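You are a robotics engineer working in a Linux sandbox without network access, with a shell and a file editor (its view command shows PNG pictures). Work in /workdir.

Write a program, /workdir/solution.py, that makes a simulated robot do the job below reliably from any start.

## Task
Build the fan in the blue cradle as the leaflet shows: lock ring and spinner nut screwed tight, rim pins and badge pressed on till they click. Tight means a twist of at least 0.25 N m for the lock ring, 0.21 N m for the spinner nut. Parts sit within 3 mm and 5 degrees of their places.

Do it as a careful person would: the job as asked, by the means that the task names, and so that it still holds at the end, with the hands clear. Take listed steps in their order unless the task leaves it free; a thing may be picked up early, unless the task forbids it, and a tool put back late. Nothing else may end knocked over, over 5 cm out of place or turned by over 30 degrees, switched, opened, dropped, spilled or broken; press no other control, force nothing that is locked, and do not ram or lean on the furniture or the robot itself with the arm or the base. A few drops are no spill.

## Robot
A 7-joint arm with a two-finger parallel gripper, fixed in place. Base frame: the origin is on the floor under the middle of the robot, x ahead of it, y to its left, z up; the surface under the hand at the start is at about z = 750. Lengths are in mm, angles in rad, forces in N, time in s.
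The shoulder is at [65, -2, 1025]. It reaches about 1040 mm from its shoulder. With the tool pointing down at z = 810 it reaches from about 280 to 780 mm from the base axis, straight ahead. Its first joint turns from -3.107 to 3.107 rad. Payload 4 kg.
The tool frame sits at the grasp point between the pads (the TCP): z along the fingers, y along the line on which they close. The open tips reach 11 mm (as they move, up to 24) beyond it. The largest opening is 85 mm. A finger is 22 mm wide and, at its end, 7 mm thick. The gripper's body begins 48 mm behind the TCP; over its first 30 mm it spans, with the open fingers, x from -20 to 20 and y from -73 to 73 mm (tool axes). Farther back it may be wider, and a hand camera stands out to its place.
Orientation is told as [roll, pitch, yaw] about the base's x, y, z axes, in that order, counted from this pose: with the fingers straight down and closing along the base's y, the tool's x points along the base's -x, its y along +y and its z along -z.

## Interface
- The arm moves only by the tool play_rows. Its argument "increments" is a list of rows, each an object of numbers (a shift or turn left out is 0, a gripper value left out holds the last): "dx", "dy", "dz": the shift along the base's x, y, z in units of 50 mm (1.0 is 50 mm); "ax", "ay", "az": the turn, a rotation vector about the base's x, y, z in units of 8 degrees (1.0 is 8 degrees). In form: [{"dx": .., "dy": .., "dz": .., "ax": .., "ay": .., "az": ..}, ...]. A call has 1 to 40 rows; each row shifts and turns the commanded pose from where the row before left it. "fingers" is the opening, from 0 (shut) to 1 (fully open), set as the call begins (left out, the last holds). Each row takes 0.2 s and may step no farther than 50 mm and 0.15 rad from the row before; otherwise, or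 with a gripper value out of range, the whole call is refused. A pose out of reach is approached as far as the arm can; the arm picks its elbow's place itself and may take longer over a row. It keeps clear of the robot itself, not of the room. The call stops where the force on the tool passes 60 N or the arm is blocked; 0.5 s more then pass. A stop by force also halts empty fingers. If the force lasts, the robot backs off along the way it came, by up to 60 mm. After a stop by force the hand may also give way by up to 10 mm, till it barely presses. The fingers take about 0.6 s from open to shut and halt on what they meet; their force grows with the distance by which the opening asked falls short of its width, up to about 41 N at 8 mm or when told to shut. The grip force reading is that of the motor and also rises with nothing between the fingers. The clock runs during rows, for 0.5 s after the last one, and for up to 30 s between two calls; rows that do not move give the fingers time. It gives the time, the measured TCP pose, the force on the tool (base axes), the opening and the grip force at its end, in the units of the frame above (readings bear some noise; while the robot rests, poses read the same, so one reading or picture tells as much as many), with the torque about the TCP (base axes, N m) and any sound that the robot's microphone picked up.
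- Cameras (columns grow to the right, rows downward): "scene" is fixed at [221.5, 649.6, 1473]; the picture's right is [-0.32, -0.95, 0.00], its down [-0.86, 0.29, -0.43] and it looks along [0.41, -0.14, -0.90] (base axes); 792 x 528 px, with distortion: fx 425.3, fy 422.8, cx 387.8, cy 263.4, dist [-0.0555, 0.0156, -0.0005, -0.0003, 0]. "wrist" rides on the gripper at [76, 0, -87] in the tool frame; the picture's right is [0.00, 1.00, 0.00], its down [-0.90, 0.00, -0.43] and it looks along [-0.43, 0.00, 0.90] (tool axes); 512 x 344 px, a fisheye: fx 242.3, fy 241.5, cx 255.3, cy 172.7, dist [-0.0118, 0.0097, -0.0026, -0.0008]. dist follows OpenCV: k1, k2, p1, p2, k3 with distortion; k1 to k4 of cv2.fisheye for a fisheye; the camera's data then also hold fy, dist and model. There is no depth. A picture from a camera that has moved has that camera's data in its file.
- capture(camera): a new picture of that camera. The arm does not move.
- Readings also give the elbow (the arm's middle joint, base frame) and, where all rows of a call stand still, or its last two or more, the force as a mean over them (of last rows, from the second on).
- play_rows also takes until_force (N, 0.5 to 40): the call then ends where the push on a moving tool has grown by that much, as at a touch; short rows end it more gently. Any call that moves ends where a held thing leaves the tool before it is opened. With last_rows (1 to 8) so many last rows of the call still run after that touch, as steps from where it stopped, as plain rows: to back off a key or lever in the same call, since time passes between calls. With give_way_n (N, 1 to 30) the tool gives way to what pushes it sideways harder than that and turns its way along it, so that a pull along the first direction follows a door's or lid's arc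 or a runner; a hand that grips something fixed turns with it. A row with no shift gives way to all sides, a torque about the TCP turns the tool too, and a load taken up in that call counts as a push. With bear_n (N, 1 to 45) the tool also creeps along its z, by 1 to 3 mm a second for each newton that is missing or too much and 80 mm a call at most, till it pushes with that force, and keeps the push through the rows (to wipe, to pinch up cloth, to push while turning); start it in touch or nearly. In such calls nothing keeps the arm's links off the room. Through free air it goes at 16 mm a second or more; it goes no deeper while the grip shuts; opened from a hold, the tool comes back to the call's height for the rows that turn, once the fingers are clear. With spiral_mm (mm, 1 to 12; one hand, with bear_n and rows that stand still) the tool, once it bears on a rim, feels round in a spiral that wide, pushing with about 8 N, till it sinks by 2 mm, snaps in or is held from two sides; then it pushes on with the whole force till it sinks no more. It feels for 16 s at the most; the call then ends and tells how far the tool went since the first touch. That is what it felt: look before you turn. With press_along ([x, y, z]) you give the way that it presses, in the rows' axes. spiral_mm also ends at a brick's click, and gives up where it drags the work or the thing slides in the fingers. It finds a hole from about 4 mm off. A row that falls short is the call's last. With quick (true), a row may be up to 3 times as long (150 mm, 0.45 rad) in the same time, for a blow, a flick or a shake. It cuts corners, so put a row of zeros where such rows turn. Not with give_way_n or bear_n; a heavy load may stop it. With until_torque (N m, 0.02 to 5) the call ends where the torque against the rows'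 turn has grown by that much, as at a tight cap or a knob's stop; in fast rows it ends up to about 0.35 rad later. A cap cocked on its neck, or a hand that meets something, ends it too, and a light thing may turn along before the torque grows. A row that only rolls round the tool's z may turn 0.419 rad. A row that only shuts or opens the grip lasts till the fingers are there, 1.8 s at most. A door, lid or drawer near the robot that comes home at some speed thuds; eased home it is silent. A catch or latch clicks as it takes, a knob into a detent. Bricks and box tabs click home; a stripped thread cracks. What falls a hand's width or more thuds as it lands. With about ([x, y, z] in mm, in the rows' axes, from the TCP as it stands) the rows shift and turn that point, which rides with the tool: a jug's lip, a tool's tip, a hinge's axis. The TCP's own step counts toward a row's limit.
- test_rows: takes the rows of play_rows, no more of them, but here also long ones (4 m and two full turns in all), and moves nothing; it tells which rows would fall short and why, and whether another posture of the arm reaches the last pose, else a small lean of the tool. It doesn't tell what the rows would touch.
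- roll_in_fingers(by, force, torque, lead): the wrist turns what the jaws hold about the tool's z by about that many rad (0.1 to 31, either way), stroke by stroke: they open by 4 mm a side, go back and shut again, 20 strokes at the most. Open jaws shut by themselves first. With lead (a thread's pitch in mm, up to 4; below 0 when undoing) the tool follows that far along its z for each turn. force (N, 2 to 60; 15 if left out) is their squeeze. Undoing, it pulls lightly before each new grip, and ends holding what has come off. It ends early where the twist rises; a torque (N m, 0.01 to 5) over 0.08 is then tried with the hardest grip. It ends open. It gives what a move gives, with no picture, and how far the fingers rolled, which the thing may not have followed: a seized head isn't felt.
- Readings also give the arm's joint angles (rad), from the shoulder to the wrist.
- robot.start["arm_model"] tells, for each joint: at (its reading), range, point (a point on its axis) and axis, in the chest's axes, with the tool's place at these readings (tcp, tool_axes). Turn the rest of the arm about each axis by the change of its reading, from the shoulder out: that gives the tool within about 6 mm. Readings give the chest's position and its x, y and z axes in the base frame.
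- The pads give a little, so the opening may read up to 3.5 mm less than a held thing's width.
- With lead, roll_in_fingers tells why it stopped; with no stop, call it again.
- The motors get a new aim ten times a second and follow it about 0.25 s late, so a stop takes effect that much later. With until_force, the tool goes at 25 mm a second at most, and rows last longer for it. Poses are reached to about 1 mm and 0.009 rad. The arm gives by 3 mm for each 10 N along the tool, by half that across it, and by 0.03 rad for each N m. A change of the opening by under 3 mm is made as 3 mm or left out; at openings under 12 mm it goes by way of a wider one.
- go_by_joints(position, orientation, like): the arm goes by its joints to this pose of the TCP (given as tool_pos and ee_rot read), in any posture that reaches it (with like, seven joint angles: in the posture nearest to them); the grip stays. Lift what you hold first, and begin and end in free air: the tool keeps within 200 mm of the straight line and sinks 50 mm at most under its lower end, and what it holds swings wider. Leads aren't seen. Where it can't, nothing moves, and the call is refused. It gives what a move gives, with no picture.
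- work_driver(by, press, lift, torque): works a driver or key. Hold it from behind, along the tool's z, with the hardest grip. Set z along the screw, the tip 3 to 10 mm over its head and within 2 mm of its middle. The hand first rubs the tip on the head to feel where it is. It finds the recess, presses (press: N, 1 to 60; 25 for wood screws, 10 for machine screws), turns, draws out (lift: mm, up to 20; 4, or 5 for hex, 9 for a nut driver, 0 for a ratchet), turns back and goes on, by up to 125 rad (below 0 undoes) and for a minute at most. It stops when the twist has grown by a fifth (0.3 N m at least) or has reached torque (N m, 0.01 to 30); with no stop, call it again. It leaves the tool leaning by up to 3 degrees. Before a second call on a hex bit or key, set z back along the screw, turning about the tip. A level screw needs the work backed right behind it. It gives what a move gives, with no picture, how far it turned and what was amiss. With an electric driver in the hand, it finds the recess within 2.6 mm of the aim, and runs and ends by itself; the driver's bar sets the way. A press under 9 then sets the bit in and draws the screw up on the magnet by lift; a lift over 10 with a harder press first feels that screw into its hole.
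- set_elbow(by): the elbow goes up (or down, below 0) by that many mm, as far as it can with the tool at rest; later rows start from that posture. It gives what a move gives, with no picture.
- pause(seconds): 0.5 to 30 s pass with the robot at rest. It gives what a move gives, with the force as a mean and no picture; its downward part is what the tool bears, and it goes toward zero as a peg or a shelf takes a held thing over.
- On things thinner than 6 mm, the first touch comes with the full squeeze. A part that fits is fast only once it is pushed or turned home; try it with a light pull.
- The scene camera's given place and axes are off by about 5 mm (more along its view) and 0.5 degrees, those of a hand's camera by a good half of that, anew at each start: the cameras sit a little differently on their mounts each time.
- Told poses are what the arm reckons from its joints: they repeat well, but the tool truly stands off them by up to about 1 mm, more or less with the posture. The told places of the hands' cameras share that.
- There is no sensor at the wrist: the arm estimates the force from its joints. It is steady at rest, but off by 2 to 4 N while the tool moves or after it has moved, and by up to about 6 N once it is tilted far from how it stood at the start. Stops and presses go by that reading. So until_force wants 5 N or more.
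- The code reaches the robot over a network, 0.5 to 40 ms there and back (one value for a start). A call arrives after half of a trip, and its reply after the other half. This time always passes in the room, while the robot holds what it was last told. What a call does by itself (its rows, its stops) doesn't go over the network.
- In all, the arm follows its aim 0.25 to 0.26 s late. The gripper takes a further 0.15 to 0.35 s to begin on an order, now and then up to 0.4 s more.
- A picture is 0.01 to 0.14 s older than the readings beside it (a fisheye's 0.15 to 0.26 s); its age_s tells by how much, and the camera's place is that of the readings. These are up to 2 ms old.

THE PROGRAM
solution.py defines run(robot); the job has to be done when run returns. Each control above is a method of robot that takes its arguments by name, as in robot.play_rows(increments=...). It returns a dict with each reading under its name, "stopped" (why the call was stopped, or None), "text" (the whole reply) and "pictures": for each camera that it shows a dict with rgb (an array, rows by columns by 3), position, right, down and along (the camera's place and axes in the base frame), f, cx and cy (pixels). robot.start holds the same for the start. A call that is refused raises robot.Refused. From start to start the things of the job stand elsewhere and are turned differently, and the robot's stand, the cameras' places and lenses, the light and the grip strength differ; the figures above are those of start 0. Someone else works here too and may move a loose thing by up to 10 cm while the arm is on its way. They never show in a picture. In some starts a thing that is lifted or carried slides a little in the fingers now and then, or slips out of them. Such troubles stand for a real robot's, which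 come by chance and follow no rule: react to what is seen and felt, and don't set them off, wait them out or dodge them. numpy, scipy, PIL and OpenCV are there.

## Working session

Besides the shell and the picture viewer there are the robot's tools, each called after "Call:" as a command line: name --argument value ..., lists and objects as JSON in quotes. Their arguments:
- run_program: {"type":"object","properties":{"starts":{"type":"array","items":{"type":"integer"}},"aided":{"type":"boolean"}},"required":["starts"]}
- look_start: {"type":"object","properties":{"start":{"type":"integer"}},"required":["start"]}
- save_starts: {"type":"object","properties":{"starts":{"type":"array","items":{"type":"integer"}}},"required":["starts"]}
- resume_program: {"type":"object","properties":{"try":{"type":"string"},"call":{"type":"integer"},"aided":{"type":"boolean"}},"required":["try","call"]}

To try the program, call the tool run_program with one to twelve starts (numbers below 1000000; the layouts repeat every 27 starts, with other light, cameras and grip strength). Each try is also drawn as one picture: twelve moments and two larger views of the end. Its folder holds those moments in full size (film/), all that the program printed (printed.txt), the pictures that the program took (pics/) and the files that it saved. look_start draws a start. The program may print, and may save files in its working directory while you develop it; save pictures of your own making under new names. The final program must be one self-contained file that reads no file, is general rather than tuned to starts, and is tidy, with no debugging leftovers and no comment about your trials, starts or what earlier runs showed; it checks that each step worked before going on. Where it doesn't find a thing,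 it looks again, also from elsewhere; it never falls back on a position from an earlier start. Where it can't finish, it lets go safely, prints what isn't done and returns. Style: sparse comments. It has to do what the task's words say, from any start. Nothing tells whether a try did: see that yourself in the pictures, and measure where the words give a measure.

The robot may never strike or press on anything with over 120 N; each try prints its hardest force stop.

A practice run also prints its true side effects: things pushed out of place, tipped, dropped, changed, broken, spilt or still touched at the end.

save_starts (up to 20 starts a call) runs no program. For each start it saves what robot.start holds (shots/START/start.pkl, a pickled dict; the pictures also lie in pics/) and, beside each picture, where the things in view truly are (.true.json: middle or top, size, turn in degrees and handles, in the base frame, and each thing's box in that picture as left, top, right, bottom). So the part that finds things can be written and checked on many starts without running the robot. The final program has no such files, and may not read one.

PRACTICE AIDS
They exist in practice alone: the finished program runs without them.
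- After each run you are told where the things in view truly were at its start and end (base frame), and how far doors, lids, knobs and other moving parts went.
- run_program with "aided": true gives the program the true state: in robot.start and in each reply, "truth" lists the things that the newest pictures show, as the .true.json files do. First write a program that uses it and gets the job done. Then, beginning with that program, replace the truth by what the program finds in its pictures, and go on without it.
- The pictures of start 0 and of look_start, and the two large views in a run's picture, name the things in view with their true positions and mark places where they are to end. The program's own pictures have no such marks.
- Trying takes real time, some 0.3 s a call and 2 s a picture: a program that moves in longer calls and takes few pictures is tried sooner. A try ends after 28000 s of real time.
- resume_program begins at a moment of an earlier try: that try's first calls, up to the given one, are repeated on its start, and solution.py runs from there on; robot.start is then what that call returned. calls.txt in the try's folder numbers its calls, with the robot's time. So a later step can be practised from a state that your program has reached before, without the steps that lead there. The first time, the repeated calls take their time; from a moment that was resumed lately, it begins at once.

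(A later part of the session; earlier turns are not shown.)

View /workdir/runs/056_start65/film.png

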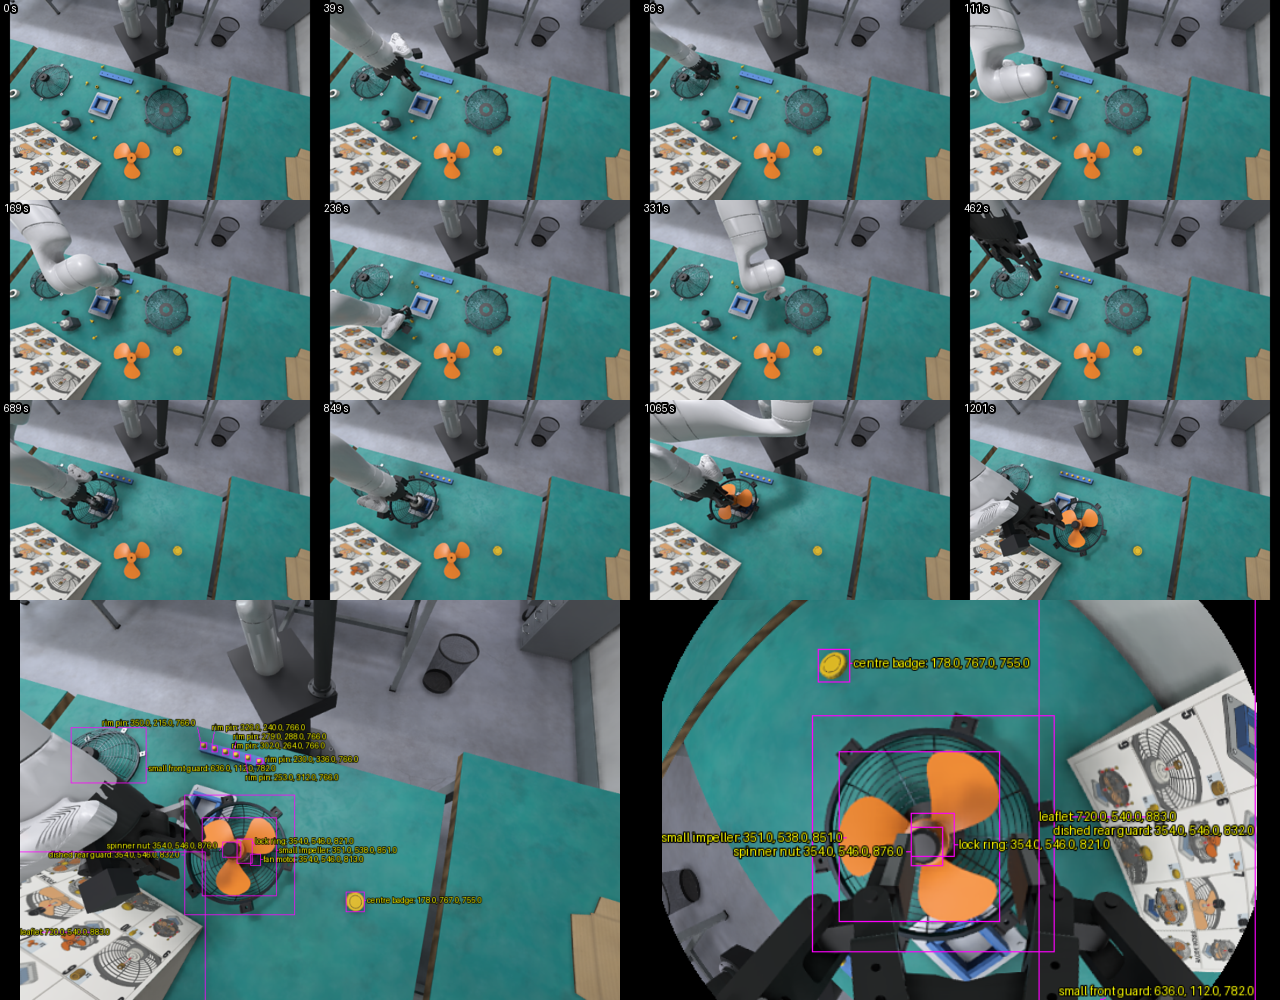

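```bash
cd /workdir && c() { sed -E 's/ m\[[^]]*\]//; s/ q\[[^]]*\]//; s/stopped in row ([0-9]+): the force on the tool changed.*/STOP \1/' | cut -c1-330; }; awk '/STEP screw_onspinner/{f=1} f' runs/056_start65/log.txt | grep -v "^plan" | c | head -52; echo; grep -h "roll" runs/056_start64/log.txt | c
```

```text
>> STEP screw_onspinnernut t 917.4
  #472 play1 {'fingers': 0.52} t918.8 p[410.4, 394.8, 919.9] f[0.13, -1.33, -0.14] w43.6 g0.0 
  #473 play9  t921.1 p[606.6, 338.3, 818.8] f[0.6, -0.3, 1.2] w44.0 g0.0 
  seen spinner nut@[  97.7 -178.7    0. ]y0t0 q0.98 moved [-0.25 -0.82]
  #476 play1  t922.9 p[606.3, 338.4, 800.3] f[0.2, -1.2, 1.0] w43.6 g0.0 
  #477 play8 {'until_force': 7} t925.0 p[606.3, 337.9, 778.7] f[0.5, -0.6, 2.0] w43.6 g0.0 
  #478 play1 {'fingers': 0.0} t926.1 p[606.4, 338.0, 778.6] f[0.52, -0.61, 1.99] w30.0 g41.5 
  #479 play3  t927.2 p[606.3, 337.8, 818.2] f[1.1, -0.3, 0.2] w30.0 g41.3 
  #480 play8  t929.4 p[410.9, 394.4, 929.9] f[0.4, 0.1, 1.3] w30.0 g41.3 
  fit spinner nut at [ -0.2  -0.9 151.9] d[ 0.18 -0.17  0.65] r[-0.02 -0.03  0.  ] q0.73 -> s54
   check_hold spinner nut -> True changed 0.4 
   HOLD spinner nut truth-believed (tool) [ 1.5 -0.4 -0.5] tilt 0 vs 0 
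  #483 play1  t931.2 p[410.6, 394.5, 930.1] f[0.1, -0.3, 1.2] w30.0 g41.4 
  #484 play2 {'until_force': 8} t932.2 p[410.7, 394.7, 917.9] f[0.8, 0.0, 0.9] w30.0 g41.9 
  #485 play1  t932.9 p[410.4, 394.9, 917.1] f[0.6, -0.4, 0.5] w30.0 g41.9 
  #486 play10 {'until_force': 6.0} t935.4 p[410.7, 395.1, 907.7] f[-0.2, -0.7, 4.0] w30.0 g42.1 
lower([  0.1  -0.3 129. ] 7.00) -> True [0.0s]
put_on(spinner nut [0.   0.52 1.05 1.57 2.09 2.62 3.14 3.67 4.19 4.71 5.24 5.76] 7.00) -> spinner nut@[  97.7 -178.7    0. ]y0t0 [0.2s]
  #487 roll {'by': 31.0, 'force': 20, 'lead': np.float64(1.25), 'torque': 0.42} t1000.2 p[411.2, 395.4, 905.2] f[1.31, -0.46, 0.35] w44.8 g0.1 fingers rolled: 16.232 | strokes: 6
  #488 roll {'by': 31.0, 'force': 20, 'lead': np.float64(1.25), 'torque': 0.42} t1065.0 p[411.7, 395.6, 905.8] f[1.98, -0.74, -0.06] w45.2 g0.0 fingers rolled: 7.103 | strokes: 8
  #489 roll {'by': 31.0, 'force': 20, 'lead': np.float64(1.25), 'torque': 0.42} t1082.4 p[390.4, 401.8, 898.4] f[-1.23, -0.39, 0.69] w0.0 g33.5 fingers rolled: 0.0 | strokes: 0 | stopped: the grip shut on nothing
  #490 roll {'by': -12.0, 'force': 20, 'lead': np.float64(-1.25)} t1084.4 p[389.4, 401.9, 897.9] f[-1.28, -0.37, 0.84] w0.0 g34.1 fingers rolled: 0.0 | strokes: 0 | stopped: the jaws are shut, and hold nothing
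  #491 roll {'by': 31.0, 'force': 20, 'lead': np.float64(1.25), 'torque': 0.42} t1086.4 p[388.5, 402.0, 897.4] f[-1.39, -0.36, 0.9] w0.0 g33.7 fingers rolled: 0.0 | strokes: 0 | stopped: the jaws are shut, and hold nothing
  #492 roll {'by': -12.0, 'force': 20, 'lead': np.float64(-1.25)} t1088.4 p[387.7, 401.9, 897.1] f[-1.36, -0.33, 0.89] w0.0 g33.7 fingers rolled: 0.0 | strokes: 0 | stopped: the jaws are shut, and hold nothing
  #493 roll {'by': 31.0, 'force': 20, 'lead': np.float64(1.25), 'torque': 0.42} t1090.4 p[387.2, 402.0, 896.9] f[-1.32, -0.32, 0.85] w0.0 g34.4 fingers rolled: 0.0 | strokes: 0 | stopped: the jaws are shut, and hold nothing
  #494 roll {'by': -12.0, 'force': 20, 'lead': np.float64(-1.25)} t1092.4 p[387.0, 402.0, 896.6] f[-1.05, -0.57, 1.11] w0.0 g33.5 fingers rolled: 0.0 | strokes: 0 | stopped: the jaws are shut, and hold nothing
  #495 roll {'by': 31.0, 'force': 20, 'lead': np.float64(1.25), 'torque': 0.42} t1094.4 p[386.9, 402.0, 896.5] f[-0.89, -0.89, 1.12] w0.0 g33.6 fingers rolled: 0.0 | strokes: 0 | stopped: the jaws are shut, and hold nothing
  #496 roll {'by': -12.0, 'force': 20, 'lead': np.float64(-1.25)} t1096.4 p[386.9, 402.0, 896.5] f[-0.99, -0.97, 1.08] w0.0 g33.9 fingers rolled: 0.0 | strokes: 0 | stopped: the jaws are shut, and hold nothing
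  #497 roll {'by': 31.0, 'force': 20, 'lead': np.float64(1.25), 'torque': 0.42} t1098.4 p[386.9, 402.0, 896.5] f[-1.02, -1.0, 1.08] w0.0 g32.9 fingers rolled: 0.0 | strokes: 0 | stopped: the jaws are shut, and hold nothing
  #498 roll {'by': -12.0, 'force': 20, 'lead': np.float64(-1.25)} t1100.4 p[386.9, 402.0, 896.5] f[-1.04, -0.97, 1.06] w0.0 g33.5 fingers rolled: 0.0 | strokes: 0 | stopped: the jaws are shut, and hold nothing
  #499 roll {'by': 31.0, 'force': 20, 'lead': np.float64(1.25), 'torque': 0.42} t1102.5 p[386.9, 402.0, 896.5] f[-1.09, -0.93, 1.07] w0.0 g33.2 fingers rolled: 0.0 | strokes: 0 | stopped: the jaws are shut, and hold nothing
  #500 roll {'by': -12.0, 'force': 20, 'lead': np.float64(-1.25)} t1104.5 p[386.9, 402.0, 896.5] f[-1.11, -0.79, 1.07] w0.0 g33.7 fingers rolled: 0.0 | strokes: 0 | stopped: the jaws are shut, and hold nothing
  #501 roll {'by': 31.0, 'force': 20, 'lead': np.float64(1.25), 'torque': 0.42} t1106.5 p[386.9, 402.1, 896.5] f[-1.12, -0.7, 1.07] w0.0 g34.1 fingers rolled: 0.0 | strokes: 0 | stopped: the jaws are shut, and hold nothing
  #502 roll {'by': -12.0, 'force': 20, 'lead': np.float64(-1.25)} t1108.5 p[386.9, 402.0, 896.5] f[-1.1, -0.68, 1.08] w0.0 g34.0 fingers rolled: 0.0 | strokes: 0 | stopped: the jaws are shut, and hold nothing
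  #503 roll {'by': 31.0, 'force': 20, 'lead': np.float64(1.25), 'torque': 0.42} t1110.5 p[386.9, 402.0, 896.5] f[-1.09, -0.72, 1.07] w0.0 g33.7 fingers rolled: 0.0 | strokes: 0 | stopped: the jaws are shut, and hold nothing
  #504 roll {'by': -12.0, 'force': 20, 'lead': np.float64(-1.25)} t1112.5 p[386.9, 402.0, 896.5] f[-1.11, -0.75, 1.01] w0.0 g33.2 fingers rolled: 0.0 | strokes: 0 | stopped: the jaws are shut, and hold nothing
  #505 play1 {'fingers': 0.52} t1113.8 p[386.7, 401.5, 897.0] f[-0.64, -0.1, 1.3] w44.8 g0.0 
  #506 play3  t1115.0 p[386.3, 401.1, 937.0] f[0.4, -0.8, 0.2] w44.8 g0.0 
screw_on(spinner nut) TROUBLE the spinner nut did not get tight
recover() -> None [0.0s]
>> STEP screw_onspinnernut t 1116.0
  #508 play2  t1117.0 p[411.2, 395.6, 946.9] f[-0.7, -0.7, 0.5] w44.8 g0.1 
  #509 set_ {'by': 200} t1119.2 p[411.4, 396.0, 947.3] f[0.4, -1.4, 1.0] w44.8 g0.1 out of reach, approached as far as the arm can: row 1
  fit spinner nut at [  2.   -0.9 128.7] d[ 1.92 -0.61 -0.31] r[0. 0. 0.] q0.66 -> s55
  #512 play1  t1121.0 p[412.6, 395.7, 929.2] f[1.2, -0.3, 1.3] w44.8 g0.1 
  #513 play8 {'until_force': 7} t1123.1 p[412.0, 395.4, 906.3] f[0.8, 0.3, 1.7] w44.8 g0.0 
  #514 play1 {'fingers': 0.0} t1124.9 p[412.0, 395.9, 906.3] f[0.64, 0.91, 1.7] w30.0 g42.0 
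  #515 play3  t1126.0 p[412.8, 396.0, 947.1] f[-0.5, -0.4, -6.9] w30.0 g41.5 
  #516 play5  t1127.5 p[410.8, 394.3, 932.2] f[2.8, -0.5, 0.3] w30.0 g41.4 
  fit spinner nut at [  0.3  -0.5 152.6] d[-0.    0.14 -1.95] r[0.01 0.   0.  ] q0.48 -> s56
   check_hold spinner nut -> True changed 0.1 
   HOLD spinner nut truth-believed (tool) [-1.6 -0.3  3.6] tilt 0 vs 0 SLID

  #363 roll {'by': 31.0, 'force': 20, 'lead': np.float64(1.25), 'torque': 0.5} t645.2 p[480.7, 325.3, 851.5] f[1.57, 0.69, -0.56] w71.0 g0.1 fingers rolled: 15.882 | strokes: 6
  #364 roll {'by': 31.0, 'force': 20, 'lead': np.float64(1.25), 'torque': 0.5} t706.8 p[481.2, 325.0, 850.4] f[-0.01, 0.63, -0.34] w71.0 g0.1 fingers rolled: 12.566 | strokes: 5
  #365 roll {'by': 31.0, 'force': 20, 'lead': np.float64(1.25), 'torque': 0.5} t761.6 p[481.2, 324.7, 848.8] f[-0.13, 0.14, -0.37] w71.7 g0.0 fingers rolled: 8.762 | strokes: 5 | stopped: the twist at the wrist rose to the torque asked for
  #454 roll {'by': 31.0, 'force': 20, 'lead': np.float64(1.25), 'torque': 0.42} t954.2 p[480.9, 324.9, 904.8] f[0.88, 0.74, -0.87] w44.8 g0.1 fingers rolled: 16.057 | strokes: 6
  #455 roll {'by': 31.0, 'force': 20, 'lead': np.float64(1.25), 'torque': 0.42} t1013.6 p[481.0, 325.1, 903.5] f[-1.33, 1.65, -1.84] w44.5 g0.1 fingers rolled: 12.566 | strokes: 5
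  #456 roll {'by': 31.0, 'force': 20, 'lead': np.float64(1.25), 'torque': 0.42} t1067.5 p[481.2, 326.4, 901.1] f[-0.67, 1.92, -1.55] w44.8 g0.1 fingers rolled: 8.866 | strokes: 5 | stopped: the twist at the wrist rose to the torque asked for
```

```bash
cd /workdir && wc -l src/*.py && cat src/g_job.py
```

```text
   68 src/a_geom.py
  144 src/b_arm.py
  275 src/c_view.py
  216 src/d_parts.py
  251 src/e_cell.py
  213 src/f_hands.py
  319 src/g_job.py
 1486 total


# ---------------------------------------------------------------- the job

SHAFT_TOP = 126.0
LEVELS = {REAR_GUARD: 60.0, RING: 64.0, COLLAR: 80.0, IMPELLER: 90.0, NUT: 112.0, FRONT_GUARD: 100.0, BADGE: 158.2}
ENTRIES = {REAR_GUARD: 79.0, RING: 79.0, FRONT_GUARD: 104.0, BADGE: 164.0}
THREAD_LENGTH, THREAD_PITCH = 7.0, 1.25
RIM_SWAY = 5.8
# Heights over the seat and the pushes allowed there; a part that needs more is not in its hole.
GRIPPED_PUSH = (-2.5, 2.5, 6, 6.5), (30, 14, 13, 9.5)
FINGER_PUSH = (3, 4), (50, 16)
SLIDE = (0.3, 0.3, 3, 0.005, 0.005, 0.005)
SAGS = {REAR_GUARD: (2, 1, 2, 0.05, 0.05, 0.03), FRONT_GUARD: (1, 1, 1, 0.03, 0.03, 0.05)}
TORQUES = {RING: 0.5, NUT: 0.42}
PROBES = [np.zeros(3), *(r * heading(a * DEG) for r, step in ((1.2, 90), (2.2, 45)) for a in range(0, 360, step))]


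class Job(Handler):
    """The steps of the leaflet."""

    def __init__(self, robot):
        super().__init__(robot)
        self.foot, self.lugs = None, [0, 2, 4, 1, 3, 5]
        self.mishaps = Trouble, robot.Refused

    def one(self, kind):
        if not self.all(kind):
            self.find_missing()
        if not self.all(kind):
            raise Trouble(f"the {kind.name} was not found")
        return self.all(kind)[0]

    def lower(self, p, R, entry, slop=2.5, force=6.0):
        """Feels the held thing down to a pose, from where it begins to engage; tells whether it got there."""
        arm = self.arm
        for probe in PROBES:
            arm.move(*tool_for(self.hold, p + probe + (entry + 2.5) * UP, R))
            arm.feel(-(entry + 2.5 + slop) * UP, force, 1.2)
            if not self.holding():
                raise Trouble(f"the {self.held.kind.name} left the fingers")
            high = self.held_pose()[0][2] - p[2]
            if high < slop:
                return True
            arm.shift(max(entry + 3 - high, 1) * UP, step=8, free=False)
        return False

    def outward(self, p):
        """From the fan's axis toward p, 1 long at the lugs."""
        return vec((p - self.foot)[:2], 0) / LUG_CIRCLE

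    def press(self, tip, p, limits, idle, wobble=0.0):
        """Pushes the tool's point `tip` down to p till something clicks; tells whether it did.

        A push on the rim tips the fan in its cradle, so the hand swings along to keep the push straight.
        """
        arm, R, tipped = self.arm, self.arm.aim_R, 0.0
        aim = arm.aim_p + R @ tip
        for step in range(60):
            high, push = (arm.p + arm.R @ tip - p)[2], arm.force[2] - idle
            if arm.clicked() or push > np.interp(high, *limits) or high < -14:
                break
            tipped = max(tipped, ramp(high, 6.5, 0.5) * (push > 2), ramp(push, 9, 13))
            aim, sway = aim - UP * (1.0 if push > 19 else 1.6), self.outward(p) * RIM_SWAY * tipped
            tilt = turn(np.cross(UP, sway) / 95)
            circle = heading((np.arange(4) + 4 * step) * SIXTH) * wobble if push > 8 and wobble else [np.zeros(3)]
            if not arm.play([(aim + sway + off - tilt @ R @ tip, tilt @ R) for off in circle], free=False):
                break
        return arm.clicked()

    def press_home(self, top, side):
        """Presses a part that stands in its place with the shut fingertips; `top` is where its top is to end."""
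        arm, tip, top = self.arm, tip_reach(0) * UP, top + 4 * self.outward(top)
        R = max((attitude(side + a) for a in (0, np.pi)), key=lambda R: min(arm.ease(top - R @ tip, R), 0.2))
        arm.grip(0)
        self.travel(top + 20 * UP - R @ tip, R)
        arm.move(top + 8 * UP - R @ tip, step=6)
        clicked = self.press(tip, top, FINGER_PUSH, arm.force[2], 2.5 * norm(self.outward(top)))
        arm.move(top + 3 * UP - R @ tip, R, step=5, free=False)
        arm.shift(25 * UP, step=14)
        return clicked

    def inspect(self, thing, pieces=None, slack=(2, 2, 3, 0.02, 0.02, 0.06)):
        """Measures a part of the fan from two sides; gives the quality of the fit."""
        arm, kind, views = self.arm, thing.kind, []
        arm.grip(85)
        outward = bearing(self.foot - arm.shoulder)
        sides = sorted((outward - 0.8, outward + 0.8), key=lambda side: -heading(side) @ arm.R[:, 0])
        height, lean = (235, 18 * DEG) if kind.radius > 100 else (max(thing.p[2] - BENCH, 120) + 50, 0)
        for side in sides:
            self.travel(vec(self.foot[:2], BENCH + height) - 60 * np.sin(lean) * heading(side), attitude(side, lean))
            views.append(self.look())
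        slack = vec(slack[:5], slack[5] * (len(kind.turns) > 1))
        thing.p, thing.R, quality = fit(views, pieces or kind.pieces, thing.p, thing.R, slack)
        return quality

    def sits(self, thing):
        """Whether a part is seen in its place on the fan."""
        thing.loose = False
        quality = self.inspect(thing)
        off = thing.p - self.foot - LEVELS.get(thing.kind, 0) * UP
        if quality < 0.2 or norm(off[:2]) > 4 or abs(off[2]) > 2.5 or thing.tilt > 4 * DEG:
            return False
        if thing.kind is not REAR_GUARD:
            self.foot = vec((self.foot + 0.6 * off)[:2], self.foot[2])
        return True

    def confirm(self, thing):
        if not self.sits(thing) and not self.sits(thing):
            raise Trouble(f"the {thing.kind.name} does not sit in its place")

    def racked(self):
        return [pin for pin in self.all(PIN) if not pin.loose and pin.p[2] < BENCH + 30]

    def stand_pin(self, p, R):
        """Puts the held pin into a hole of the rack, right down, since a pin that is let fall may jump out."""
        pin, rack = self.held, self.rack
        self.travel(*tool_for(self.hold, p + 27 * UP, R))
        seen, _, quality = fit([self.look()], RACK.pieces, rack.p, rack.R, (1, 1, 1, 0, 0, 0), (3, 2, 2))
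        if not self.lower(p + (seen - rack.p) * (quality > 0.3), R, 11, 3, 5):
            raise Trouble("the pin did not go into the rack")
        self.release()
        pin.p, pin.R, pin.loose = p, rack.R, False
        if not self.locate(pin):
            self.seek(pin)
            raise Trouble("the pin did not stay in the rack")

    def rack_pin(self, pin):
        """Stands a lying pin in the rack, where it can be taken from above."""
        holes = [hole for hole in (self.rack.p + self.rack.R @ h for h in RACK_HOLES)
                 if all(norm(other.p - hole) > 5 for other in self.racked())]
        goals = [(hole, spin(a)) for hole in holes for a in SIDES]
        p, R = self.fetch(pin, standing_grip, goals, ignore=[self.rack])
        if not self.check_hold((0.4, 0.2, 0.4, 0.02, 0.02, 0.02)):
            raise Trouble("the pin sits badly in the fingers")
        self.stand_pin(p, R)

    def rack_pins(self):
        """Racks all the pins that can be reached for now."""
        for _ in range(3):
            for pin in sorted((pin for pin in self.all(PIN) if pin.loose), key=lambda pin: norm(pin.p - self.arm.p)):
                self.attempt(self.rack_pin, pin)

    def clear_way(self):
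        """Moves parts aside that could not be taken once the guard overhangs them."""
        fan = [Thing(FAN, self.cradle.p, self.cradle.R)]
        for thing in self.things:
            if thing.loose and thing.kind.radius < 100 and norm(thing.p - self.cradle.p) < 260:
                good_grips = standing_grip if thing.kind is PIN else grips
                if all(self.comfort(g.p, g.R, g.opening, [thing], fan) < 1.5 for g in good_grips(thing)):
                    self.move(thing, good_grips, fan)

    def fit_motor(self):
        motor, self.foot = self.one(MOTOR), self.cradle.p + 10 * UP
        p, R = self.fetch(motor, grips, [(self.foot, self.cradle.R @ spin(a * DEG)) for a in (90, -90)])
        self.travel(*tool_for(self.hold, p + 44 * UP, R))
        self.check_hold(SLIDE, 2.0)
        if not self.lower(p, R, 27, force=8):
            raise Trouble("the motor did not go into the cradle")
        self.release(75)
        self.confirm(motor)

    def put_on(self, kind, turns, rest=0.0):
        """Lowers a part over the shaft, to `rest` above its final place."""
        thing, arm = self.one(kind), self.arm
        place = self.foot + (LEVELS[kind] + rest) * UP
        clear = max(SHAFT_TOP, ENTRIES.get(kind, 0), 135 * (kind is FRONT_GUARD)) + 16 - LEVELS[kind] - rest
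        p, R = self.fetch(thing, grips, [(place, spin(a)) for a in turns], ignore=self.fixed(), lifts=(0, clear))
        self.travel(*tool_for(self.hold, p + clear * UP, R))
        if kind not in SAGS:
            self.check_hold(SLIDE, 2.0)
        elif not self.check_hold(SAGS[kind]):
            raise Trouble(f"the {kind.name} sits badly in the fingers")
        entry = ENTRIES.get(kind, SHAFT_TOP) - LEVELS[kind] - rest
        arm.move(*tool_for(self.hold, p + clear * UP, R), step=8)
        arm.move(*tool_for(self.hold, p + (entry + 4) * UP, R), step=8, until_force=8)
        if not self.lower(p, R, entry):
            raise Trouble(f"the {kind.name} did not go on")
        return thing

    def slide_on(self, kind, turns=SIDES[::2], rest=0.0):
        thing = self.put_on(kind, turns, rest)
        self.release(40 if kind in (FRONT_GUARD, BADGE) else 70)
        self.confirm(thing)

    def roll(self, by, **options):
        reply = self.arm.note(self.robot.roll_in_fingers(by=by, force=20, lead=np.sign(by) * THREAD_PITCH, **options))
        self.arm.resync()
        return abs(reply["fingers rolled"]), reply["stopped"]

    def screw_on(self, kind):
        thing, arm = self.put_on(kind, SIDES[::2], THREAD_LENGTH), self.arm
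        rolled, tight = 0.0, False
        for _ in range(10):
            more, stopped = self.roll(31.0, torque=TORQUES[kind])
            rolled += more
            tight = "torque asked for" in str(stopped) and rolled / (2 * np.pi) * THREAD_PITCH > 0.7 * THREAD_LENGTH
            if tight:
                break
            if stopped:
                # A stop before the seat means that it is cocked: back it off and start again.
                rolled = max(0.0, rolled - self.roll(-min(rolled + 1, 12.0))[0])
        arm.grip(self.grasp.opening)
        self.held, thing.loose = None, False
        arm.shift((70 if kind is RING else 40) * UP, step=14)
        thing.p, thing.R = self.foot + (LEVELS[kind] + THREAD_LENGTH * (not tight)) * UP, np.eye(3)
        if not tight:
            raise Trouble(f"the {kind.name} did not get tight")
        self.confirm(thing)

    def fit_rear_guard(self):
        self.slide_on(REAR_GUARD, self.one(MOTOR).yaw + np.arange(6) * SIXTH)

    def fit_front_guard(self):
        rear = self.one(REAR_GUARD)
        if self.one(FRONT_GUARD).loose:
            self.inspect(rear, REAR_GUARD.pieces[2:], (1, 1, 1, 0.01, 0.01, 0.06))
        self.slide_on(FRONT_GUARD, rear.yaw + np.arange(6) * SIXTH)

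    def next_pin(self):
        """The racked pin that is easiest to take."""
        if not self.racked():
            self.find_missing()
            self.rack_pins()
        if not self.racked():
            raise Trouble("no pin is at hand")
        return max(self.racked(), key=lambda pin: max((worth for worth, _ in self.ranked(pin, racked_grips(pin))), default=-9))

    def insert_pin(self, lug, hole):
        """Brings a pin into a lug and pushes as hard as the fingers can hold it."""
        arm, guard, pin = self.arm, self.one(FRONT_GUARD), self.next_pin()
        _, R = self.fetch(pin, racked_grips, [(hole, spin(guard.yaw + a)) for a in SIDES])
        self.travel(*tool_for(self.hold, hole + 28 * UP, R))
        seen, _, quality = fit([self.look()], FRONT_GUARD.pieces[3 + lug::6], guard.p, guard.R, (2, 2, 0.4, 0, 0, 0), (6, 4, 3, 2, 2))
        for probe in PROBES[:5]:
            spot = hole + (seen - guard.p) * (quality > 0.4) + probe
            arm.move(*tool_for(self.hold, spot + 13 * UP, R), step=8)
            idle = arm.force[2]
            # Circling lets the stem find the tab's hole and draw it over the lug's.
            circle = [spot + max(5.5, 11 - i) * UP + 0.9 * heading(i * SIXTH) * (3 < i < 16) for i in range(17)]
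            arm.play([tool_for(self.hold, p, R) for p in circle], free=False)
            clicked = self.press(self.hold[0], spot, GRIPPED_PUSH, idle)
            entered = clicked or self.held_pose()[0][2] < spot[2] - 1.5
            arm.move(*tool_for(self.hold, spot + (-1.5 if clicked else 3 if entered else 14) * UP, R), step=5, free=False)
            if entered:
                break
        else:
            self.stand_pin(pin.p, pin.R)
            raise Trouble("a pin missed its hole")
        self.release()
        pin.p, pin.R = spot + 5 * UP * (not clicked), guard.R
        return pin

    def fit_pin(self):
        guard, self.arm.sounds = self.one(FRONT_GUARD), ""
        lug = self.lugs.pop(0)
        self.lugs.append(lug)
        hole = guard.p + guard.R @ vec(LUG_CIRCLE * heading(lug * SIXTH)[:2], 4)
        pin = next((pin for pin in self.all(PIN) if norm(pin.p - hole) < 10), None) or self.insert_pin(lug, hole)
        if not self.arm.clicked() and not self.press_home(vec(pin.p[:2], hole[2] + 11), guard.yaw + lug * SIXTH):
            if not self.locate(pin):
                self.seek(pin)
            raise Trouble("a pin did not click")
        pin.p[2] = hole[2]
        self.lugs.remove(lug)

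    def fit_badge(self):
        self.arm.sounds = ""
        if self.one(BADGE).loose or not self.sits(self.one(BADGE)):
            self.slide_on(BADGE, rest=1.0)
        if not self.arm.clicked() and not self.press_home(self.foot + (LEVELS[BADGE] + 11) * UP, bearing(self.arm.R[:, 0])):
            raise Trouble("the badge did not click")

    def recover(self):
        """Frees the hand, lays down what it holds and looks for what it has lost."""
        arm, thing = self.arm, self.held
        arm.rest()
        arm.resync()
        if thing and not self.holding():
            self.release(0)
        for _ in range(8):
            if self.clearance(arm.p, arm.R) < 10:
                arm.feel(20 * UP, 12, 4)
        with contextlib.suppress(*self.mishaps):
            if self.held:
                self.lay_down()
        if self.held:
            arm.feel((BENCH - arm.p[2]) * UP, 6, 5)
            self.release()
        with contextlib.suppress(*self.mishaps):
            if thing:
                self.seek(thing)

    def attempt(self, step, *details):
        """Runs a step; if it fails, clears up and tells why."""
        try:
            step(*details)
        except self.mishaps as trouble:
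            self.recover()
            return str(trouble)
        return None

    def build(self):
        steps = [("finding the parts", self.survey), ("racking the pins", self.rack_pins), ("motor", self.fit_motor),
                 ("racking the last pins", self.rack_pins), ("clearing the cradle's surroundings", self.clear_way),
                 ("rear guard", self.fit_rear_guard), ("lock ring", self.screw_on, RING),
                 ("shaft collar", self.slide_on, COLLAR), ("impeller", self.slide_on, IMPELLER),
                 ("spinner nut", self.screw_on, NUT), ("front guard", self.fit_front_guard),
                 *((f"rim pin {n + 1}", self.fit_pin) for n in range(6)), ("badge", self.fit_badge)]
        failures = 0
        while steps and failures < 5:
            trouble = self.attempt(*steps[0][1:])
            steps, failures = (steps, failures + 1) if trouble else (steps[1:], 0)
        self.arm.feel(HOVER * UP, 10, 10)
        print(f"Stopped: {trouble}. Not done: {', '.join(step[0] for step in steps)}." if steps else "The fan is built.")


def run(robot):
    Job(robot).build()
```

```bash
cd /workdir && cat src/f_hands.py && cat src/b_arm.py
```

```text
# ---------------------------------------------------------------- taking and putting down

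SIDES = np.arange(0, 360, 15) * DEG
STANDING_LEAN = 64 * DEG


class Grip:
    """A way to take a thing; `hold` is the thing's pose in the tool's axes once the fingers have shut."""

    def __init__(self, thing, spot, side, lean=0.0, cost=0.0, extra_width=0.0):
        self.width, self.opening = thing.kind.width + extra_width, thing.kind.opening + extra_width
        self.p, self.R = pinch(spot, side, lean, self.width)
        self.hold = (thing.p - self.p) @ self.R, self.R.T @ thing.R
        self.cost = cost


def grips(thing, leans=(0,)):
    """Grips on an upright thing, the hand leaning by so many degrees."""
    kind, spot = thing.kind, thing.p + UP * thing.kind.level
    if kind is REAR_GUARD:
        return [Grip(thing, spot + 102.7 * heading(a), a + s * np.pi / 2)
                for a in thing.yaw + (np.arange(6) + 0.5) * SIXTH for s in (1, -1)]
    if kind is IMPELLER:
        between = [(min(136 + 0.3 * lean, 146), max(0, 7 - lean / 3.4), lean) for lean in leans]
        between += [(326, 0, lean) if lean else (316, -7, 0) for lean in leans if not 0 < lean < 30]
        return [Grip(thing, spot + off * heading(side), side, lean * DEG, lean / 20) for a, off, lean in between
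                for side in thing.yaw + (a + np.array([0, 120, 240])) * DEG]
    return [Grip(thing, spot, side, lean * DEG, lean / 20) for side in SIDES for lean in leans]


def racked_grips(pin):
    """Grips on a pin in the rack, off centre so that the fingers will clear the guard."""
    return [Grip(pin, pin.p + UP * PIN.level + off * heading(side), side, lean * DEG, abs(lean) / 20)
            for side in pin.yaw + SIDES for lean in (0, 12, -12) for off in (5, -5) if not pin.loose]


def standing_grip(pin):
    """The grip from behind with which a lying pin can be stood on its stem."""
    if abs(pin.tilt - np.pi / 2) > 8 * DEG:
        return []
    return [Grip(pin, vec((pin.p + 8.3 * pin.R[:, 2])[:2], BENCH + 1.5), pin.yaw, STANDING_LEAN)]


def rough_grips(thing):
    """Grips that are good enough to take a thing elsewhere."""
    if thing.kind is not PIN:
        return grips(thing, (0, 12, 24, 36, 48))
    found, on_head = [], thing.tilt > 150 * DEG
    for side in thing.yaw + SIDES:
        skew = wrap(side - thing.yaw, np.pi)
        lengthwise = abs(skew) > 70 * DEG and not on_head
        skew = wrap(skew, np.pi / 2) if lengthwise else skew
        middle = thing.p if lengthwise else thing.middle
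        for off, lean in ((0, 0), (4, 0), (-4, 0), (8, 0), (-8, 0), (0, 15), (0, 30), (0, 45), (0, -15)):
            if on_head or abs(skew) < 46 * DEG:
                yaw = side + np.pi * (lean <= 0) if on_head else thing.yaw + skew
                squared = Thing(PIN, *resting(PIN, thing.middle, yaw, thing.tilt))
                spot = vec((middle + off * heading(side))[:2], BENCH + (3.5 if on_head else 1.5))
                cost = abs(off) / 30 + abs(lean) / 40 + abs(skew) * (not on_head) + lengthwise
                found.append(Grip(squared, spot, side, lean * DEG, cost, 9 * lengthwise))
    return found


class Handler(Cell):
    """Picks things up and puts them down."""

    def comfort(self, p, R, opening, ignore, extra=(), lifts=(0, HOVER / 2, HOVER)):
        """From 0 (impossible) to 2: how easily the hand gets down to a pose and away again."""
        ease = min(self.arm.ease(p + h * UP, R) for h in (lifts[0], lifts[-1]))
        if ease <= 0:
            return 0.0
        points = hand_skin(opening) @ R.T + p
        gap = 12.0 if points[:, 2].min() > BENCH - 3 else 0.0
        for h in lifts:
            gap = self.room(points + h * UP, ignore, gap, extra)
            if gap < 0.8:
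                return 0.0
        return min(1.0, 2 * ease) * (1 + np.sqrt(gap / 12) - 0.03 * abs(self.arm.polar(p, R)[5]))

    def ranked(self, thing, options, extra=()):
        """The possible grips with their worth, best first."""
        ignore = [thing] if thing.loose or thing.kind is PIN else self.fixed()
        rated = [(self.comfort(grip.p, grip.R, grip.opening, ignore, extra), grip) for grip in options]
        rated = [(worth - grip.cost - 0.05 * norm(rotvec(grip.R @ self.arm.R.T)), grip) for worth, grip in rated if worth]
        return sorted(rated, key=lambda item: -item[0])

    def plan(self, thing, options, goals, ignore=(), lifts=(0, HOVER)):
        """The best grip and goal that go together, or None."""
        best, chosen = -np.inf, None
        for worth, grip in self.ranked(thing, options):
            if worth + 1.65 < best:
                break
            for goal in goals:
                there = self.comfort(*tool_for(grip.hold, *goal), grip.opening, [thing, *ignore], lifts=lifts)
                if there and worth + there > best:
                    best, chosen = worth + there, (grip, goal)
        return chosen

    def free_spots(self, thing, extra=()):
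        """Places on the bench with room for a thing, near and roomy ones first."""
        reach = norm((self.spots - self.arm.shoulder)[:, :2])
        spots = self.spots[(reach > 300) & (reach < 660)]
        others = [other for other in (*self.things, *extra) if other is not thing]
        gaps = np.min([other.distance(spots + h * UP) for other in others for h in (5, 35)], 0) - thing.kind.radius
        costs = norm(spots - thing.p) / 300 - np.minimum(gaps, 45) / 25
        return [spots[i] for i in np.argsort(costs) if gaps[i] > 18][:70]

    def plan_move(self, thing, good_grips, extra=()):
        """A grip and a free place where the thing can then be taken with one of good_grips, or None."""
        kind, options = thing.kind, self.ranked(thing, rough_grips(thing))[:8]
        tilt = min(thing.tilt, 125 * DEG)
        for enough in (1.75, 1.3, 0.5) if options else ():
            for spot in self.free_spots(thing, extra):
                for yaw in thing.yaw + np.array(sorted(wrap(SIDES[::2]), key=abs)):
                    there = Thing(kind, *resting(kind, spot, yaw, np.pi / 2 * (kind is PIN)))
                    if not any(self.comfort(g.p, g.R, g.opening, [thing], extra) > enough for g in good_grips(there)):
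                        if len(kind.turns) == 1 and kind is not PIN:
                            break
                        continue
                    goal = resting(kind, spot, yaw, tilt)
                    for _, grip in options:
                        if self.comfort(*tool_for(grip.hold, *goal), grip.opening, [thing]) > enough - 0.2:
                            return grip, goal
        return None

    def holding(self):
        return self.held is not None and abs(self.arm.width - self.grasp.width + 0.5) < 3.5

    def take(self, thing, planner):
        """Looks at a thing and lifts it with the grip that the planner gives; gives the planner's goal."""
        arm, measured = self.arm, False
        for _ in range(6):
            plan = planner()
            if plan is None:
                return None
            grip, goal = plan
            arm.grip(grip.opening)
            if measured and norm(grip.p + HOVER * UP - arm.p) < 12 and norm(rotvec(grip.R @ arm.R.T)) < 0.3:
                break
            self.travel(grip.p + HOVER * UP, grip.R)
            measured = self.locate(thing)
            if not measured:
                self.seek(thing)
        else:
            raise Trouble(f"the {thing.kind.name} could not be measured")
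        arm.move(grip.p + 22 * UP, grip.R)
        if arm.feel(grip.p - arm.aim_p, 7, 3):
            if arm.p[2] > grip.p[2] + 2:
                raise Trouble(f"something is in the way at the {thing.kind.name}")
            arm.move(grip.p, grip.R)
        arm.grip(0)
        self.held, self.grasp = thing, grip
        self.hold = grip.hold[0] + (grip.p - arm.p) @ grip.R * [1, 0, 1], grip.hold[1]
        if self.holding():
            arm.shift(HOVER * UP, step=14)
        if not self.holding():
            raise Trouble(f"the {thing.kind.name} was not gripped")
        return goal

    def release(self, up=HOVER):
        arm, thing = self.arm, self.held
        thing.p, thing.R = self.held_pose()
        # Easing the squeeze first keeps light parts from springing away.
        arm.grip(max(arm.width, self.grasp.width) + 1)
        arm.grip(self.grasp.opening)
        self.held = None
        arm.shift(up * UP, step=14)

    def put_down(self, p, R):
        thing = self.held
        self.travel(*tool_for(self.hold, p + 20 * UP, R))
        self.arm.feel(-26 * UP, 5, 1.5)
        self.release()
        thing.p, thing.R = resting(thing.kind, thing.middle, thing.yaw, np.pi / 2 * (thing.kind is PIN))
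        thing.loose = True

    def lay_down(self):
        """Puts what the hand holds back where it lay, or on a free place."""
        thing = self.held
        goals = [resting(thing.kind, spot, yaw) for spot in self.free_spots(thing) for yaw in SIDES[::3]]
        for goal in [(thing.p, thing.R)] * thing.loose + goals:
            if self.comfort(*tool_for(self.hold, *goal), self.grasp.opening, [thing]):
                return self.put_down(*goal)
        raise Trouble(f"there is no place for the {thing.kind.name}")

    def move(self, thing, good_grips, extra=()):
        goal = self.take(thing, lambda: self.plan_move(thing, good_grips, extra))
        if goal:
            self.put_down(*goal)
        return goal is not None

    def fetch(self, thing, good_grips, goals, **options):
        """Takes a thing so that it can go to one of the goals, moving it first if need be."""
        for _ in range(4):
            goal = self.take(thing, lambda: self.plan(thing, good_grips(thing), goals, **options))
            if goal:
                return goal
            if not thing.loose or good_grips is racked_grips or not self.move(thing, good_grips):
                break
        raise Trouble(f"the {thing.kind.name} cannot be reached")

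    def check_hold(self, slack, least=0.0):
        """Measures how the held thing sits in the fingers, heeding shifts over `least`; tells whether it was seen."""
        arm, kind, (p, R) = self.arm, self.held.kind, self.held_pose()
        view, pivot = self.look(), arm.p + (tip_reach(kind.width) - 5) * arm.R[:, 2]
        droops = [turn(a * DEG * unit(np.cross(UP, p - pivot))) for a in ((0, 2, 4, 6) if kind is REAR_GUARD else (0,))]
        q, Q, quality = max((fit([view], kind.pieces, pivot + droop @ (p - pivot), droop @ R, slack, (8, 6, 4, 3, 2, 2),
                                 spin(bearing(arm.R[:, 0])), pivot) for droop in droops), key=lambda found: found[2])
        if quality > 0.45 and norm(q - p) > least:
            self.hold = (q - arm.p) @ arm.R, arm.R.T @ Q
        return quality > 0.45


# ---------------------------------------------------------------- the arm

class Arm:
    """Moves the tool and keeps track of the pose last commanded."""

    def __init__(self, robot):
        self.robot = robot
        model, chest = robot.start["arm_model"], vec(robot.start["chest position"])
        points = np.array(model["point"])
        self.shoulder = chest + vec(points[0, :2], points[1, 2])
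        self.links = [norm(points[3] - points[1]), norm(points[5] - points[3]), norm(model["tcp"] - points[5])]
        self.longest = sum(self.links[:2]) - 8
        self.opening, self.sounds = 85.0, ""
        self.note(robot.start)
        self.resync()

    def note(self, reply):
        self.reply = reply
        self.p = vec(reply["tool_pos"])
        self.R = Rotation.from_euler("xyz", reply["ee_rot"]).as_matrix() @ DOWN_POSE
        self.force = vec(reply.get("mean force", reply["force"]))
        self.width = reply["width"]
        self.sounds += str(reply.get("heard", ""))
        return reply

    def clicked(self):
        """Whether something has clicked home and not come off again since `sounds` was cleared."""
        return max(self.sounds.rfind("snap"), self.sounds.rfind("click")) > self.sounds.rfind("pop")

    def resync(self):
        self.aim_p, self.aim_R, self.samples = self.p.copy(), self.R.copy(), 1

    @staticmethod
    def rows(p, R, poses):
        rows = []
        for q, Q in poses:
            step = vec((q - p) / 50, rotvec(Q @ R.T) / (8 * DEG))
            rows.append(dict(zip(("dx", "dy", "dz", "ax", "ay", "az"), map(float, step))))
            p, R = q, Q
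        return rows

    def play(self, poses, width=None, free=True, **options):
        """Runs through the poses; tells whether the last one was reached without a stop."""
        if width is not None:
            self.opening = float(np.clip(width, 0, 85))
            options["fingers"] = self.opening / 85
        for i in range(0, len(poses), 40):
            part = poses[i:i + 40]
            reply = self.note(self.robot.play_rows(increments=self.rows(self.aim_p, self.aim_R, part), **options))
            if reply["stopped"] or "out of reach" in reply["text"]:
                self.resync()
                return False
            self.aim_p, self.aim_R = part[-1]
        miss = self.p - self.aim_p
        if free and norm(miss) > 4:
            self.resync()
            return False
        if free:
            self.samples += 1
            share = max(1 / self.samples, 0.1)
            self.aim_p = self.aim_p + share * miss
            self.aim_R = turn(share * rotvec(self.R @ self.aim_R.T)) @ self.aim_R
        return True

    @staticmethod
    def line(p, R, q, Q, step=45.0):
        swing = rotvec(Q @ R.T)
        count = int(max(1, np.ceil(norm(q - p) / step), np.ceil(norm(swing) / 0.14)))
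        return [(p + (q - p) * t, turn(swing * t) @ R) for t in np.arange(1, count + 1) / count]

    def move(self, p, R=None, step=45.0, **options):
        R = self.aim_R if R is None else R
        return self.play(self.line(self.aim_p, self.aim_R, vec(p), R, step), **options)

    def shift(self, by, step=45.0, **options):
        return self.move(self.aim_p + by, step=step, **options)

    def feel(self, by, force=6.0, step=2.0):
        """Moves till something is touched; tells whether it was."""
        by = vec(by)
        return not self.shift(by, step=max(step, norm(by) / 39), until_force=force, free=False)

    def grip(self, width):
        if width != self.opening:
            self.play([(self.aim_p, self.aim_R)], width=width, free=False)

    def rest(self, seconds=0.5):
        self.note(self.robot.pause(seconds=seconds))

    def span(self, p, R):
        return norm(p - self.links[2] * R[:, 2] - self.shoulder)

    def posture(self, p, R):
        """The joint angles for a pose with the elbow straight up, and the wrist's distance."""
        upper, fore, hand = self.links
        d = p - hand * R[:, 2] - self.shoulder
        span = norm(d)
        out = unit(vec(d[:2], 0))
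        rise = np.arcsin(d[2] / span) + np.arccos(np.clip((upper ** 2 + span ** 2 - fore ** 2) / (2 * upper * span), -1, 1))
        along = unit(d - upper * (np.cos(rise) * out + np.sin(rise) * UP))
        hinge = np.cross(UP, out)
        under = np.cross(hinge, along)
        roll = wrap(np.arctan2(R[:, 2] @ hinge, R[:, 2] @ under), np.pi)
        bend = np.arctan2(R[:, 2] @ (np.cos(roll) * under + np.sin(roll) * hinge), R[:, 2] @ along)
        axis = np.cos(roll) * hinge - np.sin(roll) * under
        twist = np.arctan2(axis @ R[:, 0], -axis @ R[:, 1])
        return vec(bearing(out), np.pi / 2 - rise, 0, rise - np.arctan2(along[2], along @ out), -roll, bend, twist), span

    def ease(self, p, R):
        """How comfortably a pose is reached: below 0 it is not, 1 is plenty."""
        q, span = self.posture(p, R)
        unflipped = (q[5] * np.cos(q[4]) - 0.2 * abs(q[5] * np.sin(q[4])) + 0.06) / 0.25
        return min(1.0, (sum(self.links[:2]) - 10 - span) / 40, (span - 238) / 40,
                   (1.98 - abs(q[5])) / 0.2, (2.85 - abs(q[6])) / 0.3, unflipped)

    def polar(self, p, R, roll=None):
        d = p - self.shoulder
        azimuth = bearing(d)
        local = spin(-azimuth) @ R
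        axis = np.cross(-UP, local[:, 2])
        lean = unit(axis) * np.arctan2(norm(axis), -local[2, 2])
        roll = self.posture(p, R)[0][6] if roll is None else roll
        return vec(azimuth, norm(d[:2]), p[2], lean[:2], roll + wrap(bearing((turn(-lean) @ local)[:, 0]) - roll))

    def from_polar(self, c):
        p = vec(self.shoulder[:2], c[2]) + c[1] * heading(c[0])
        return p, spin(c[0]) @ turn(vec(c[3:5], 0)) @ attitude(c[5])

    def arc(self, a, b, step=45.0):
        """Poses from a to b, both as polar() gives them, round the robot's base."""
        d = b - a
        length = norm(vec(d[0] * max(a[1], b[1]), d[1:3]))
        swing = abs(d[0] + d[5]) + norm(d[3:5]) + abs(d[0]) * max(norm(a[3:5]), norm(b[3:5]))
        count = int(np.ceil(max(length / step, swing / 0.135) - 1e-3))
        return [self.from_polar(a + d * t / count) for t in range(1, count + 1)]

    def raise_elbow(self):
        """Undoes the elbow's drift to the side, unless it is about to stand over the shoulder."""
        q = self.posture(self.p, self.R)[0]
        if abs((self.reply["elbow"] - self.shoulder) @ heading(q[0] + np.pi / 2)) > 45 and abs(q[1]) > 0.15:
            self.note(self.robot.set_elbow(by=200))
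            self.resync()
```

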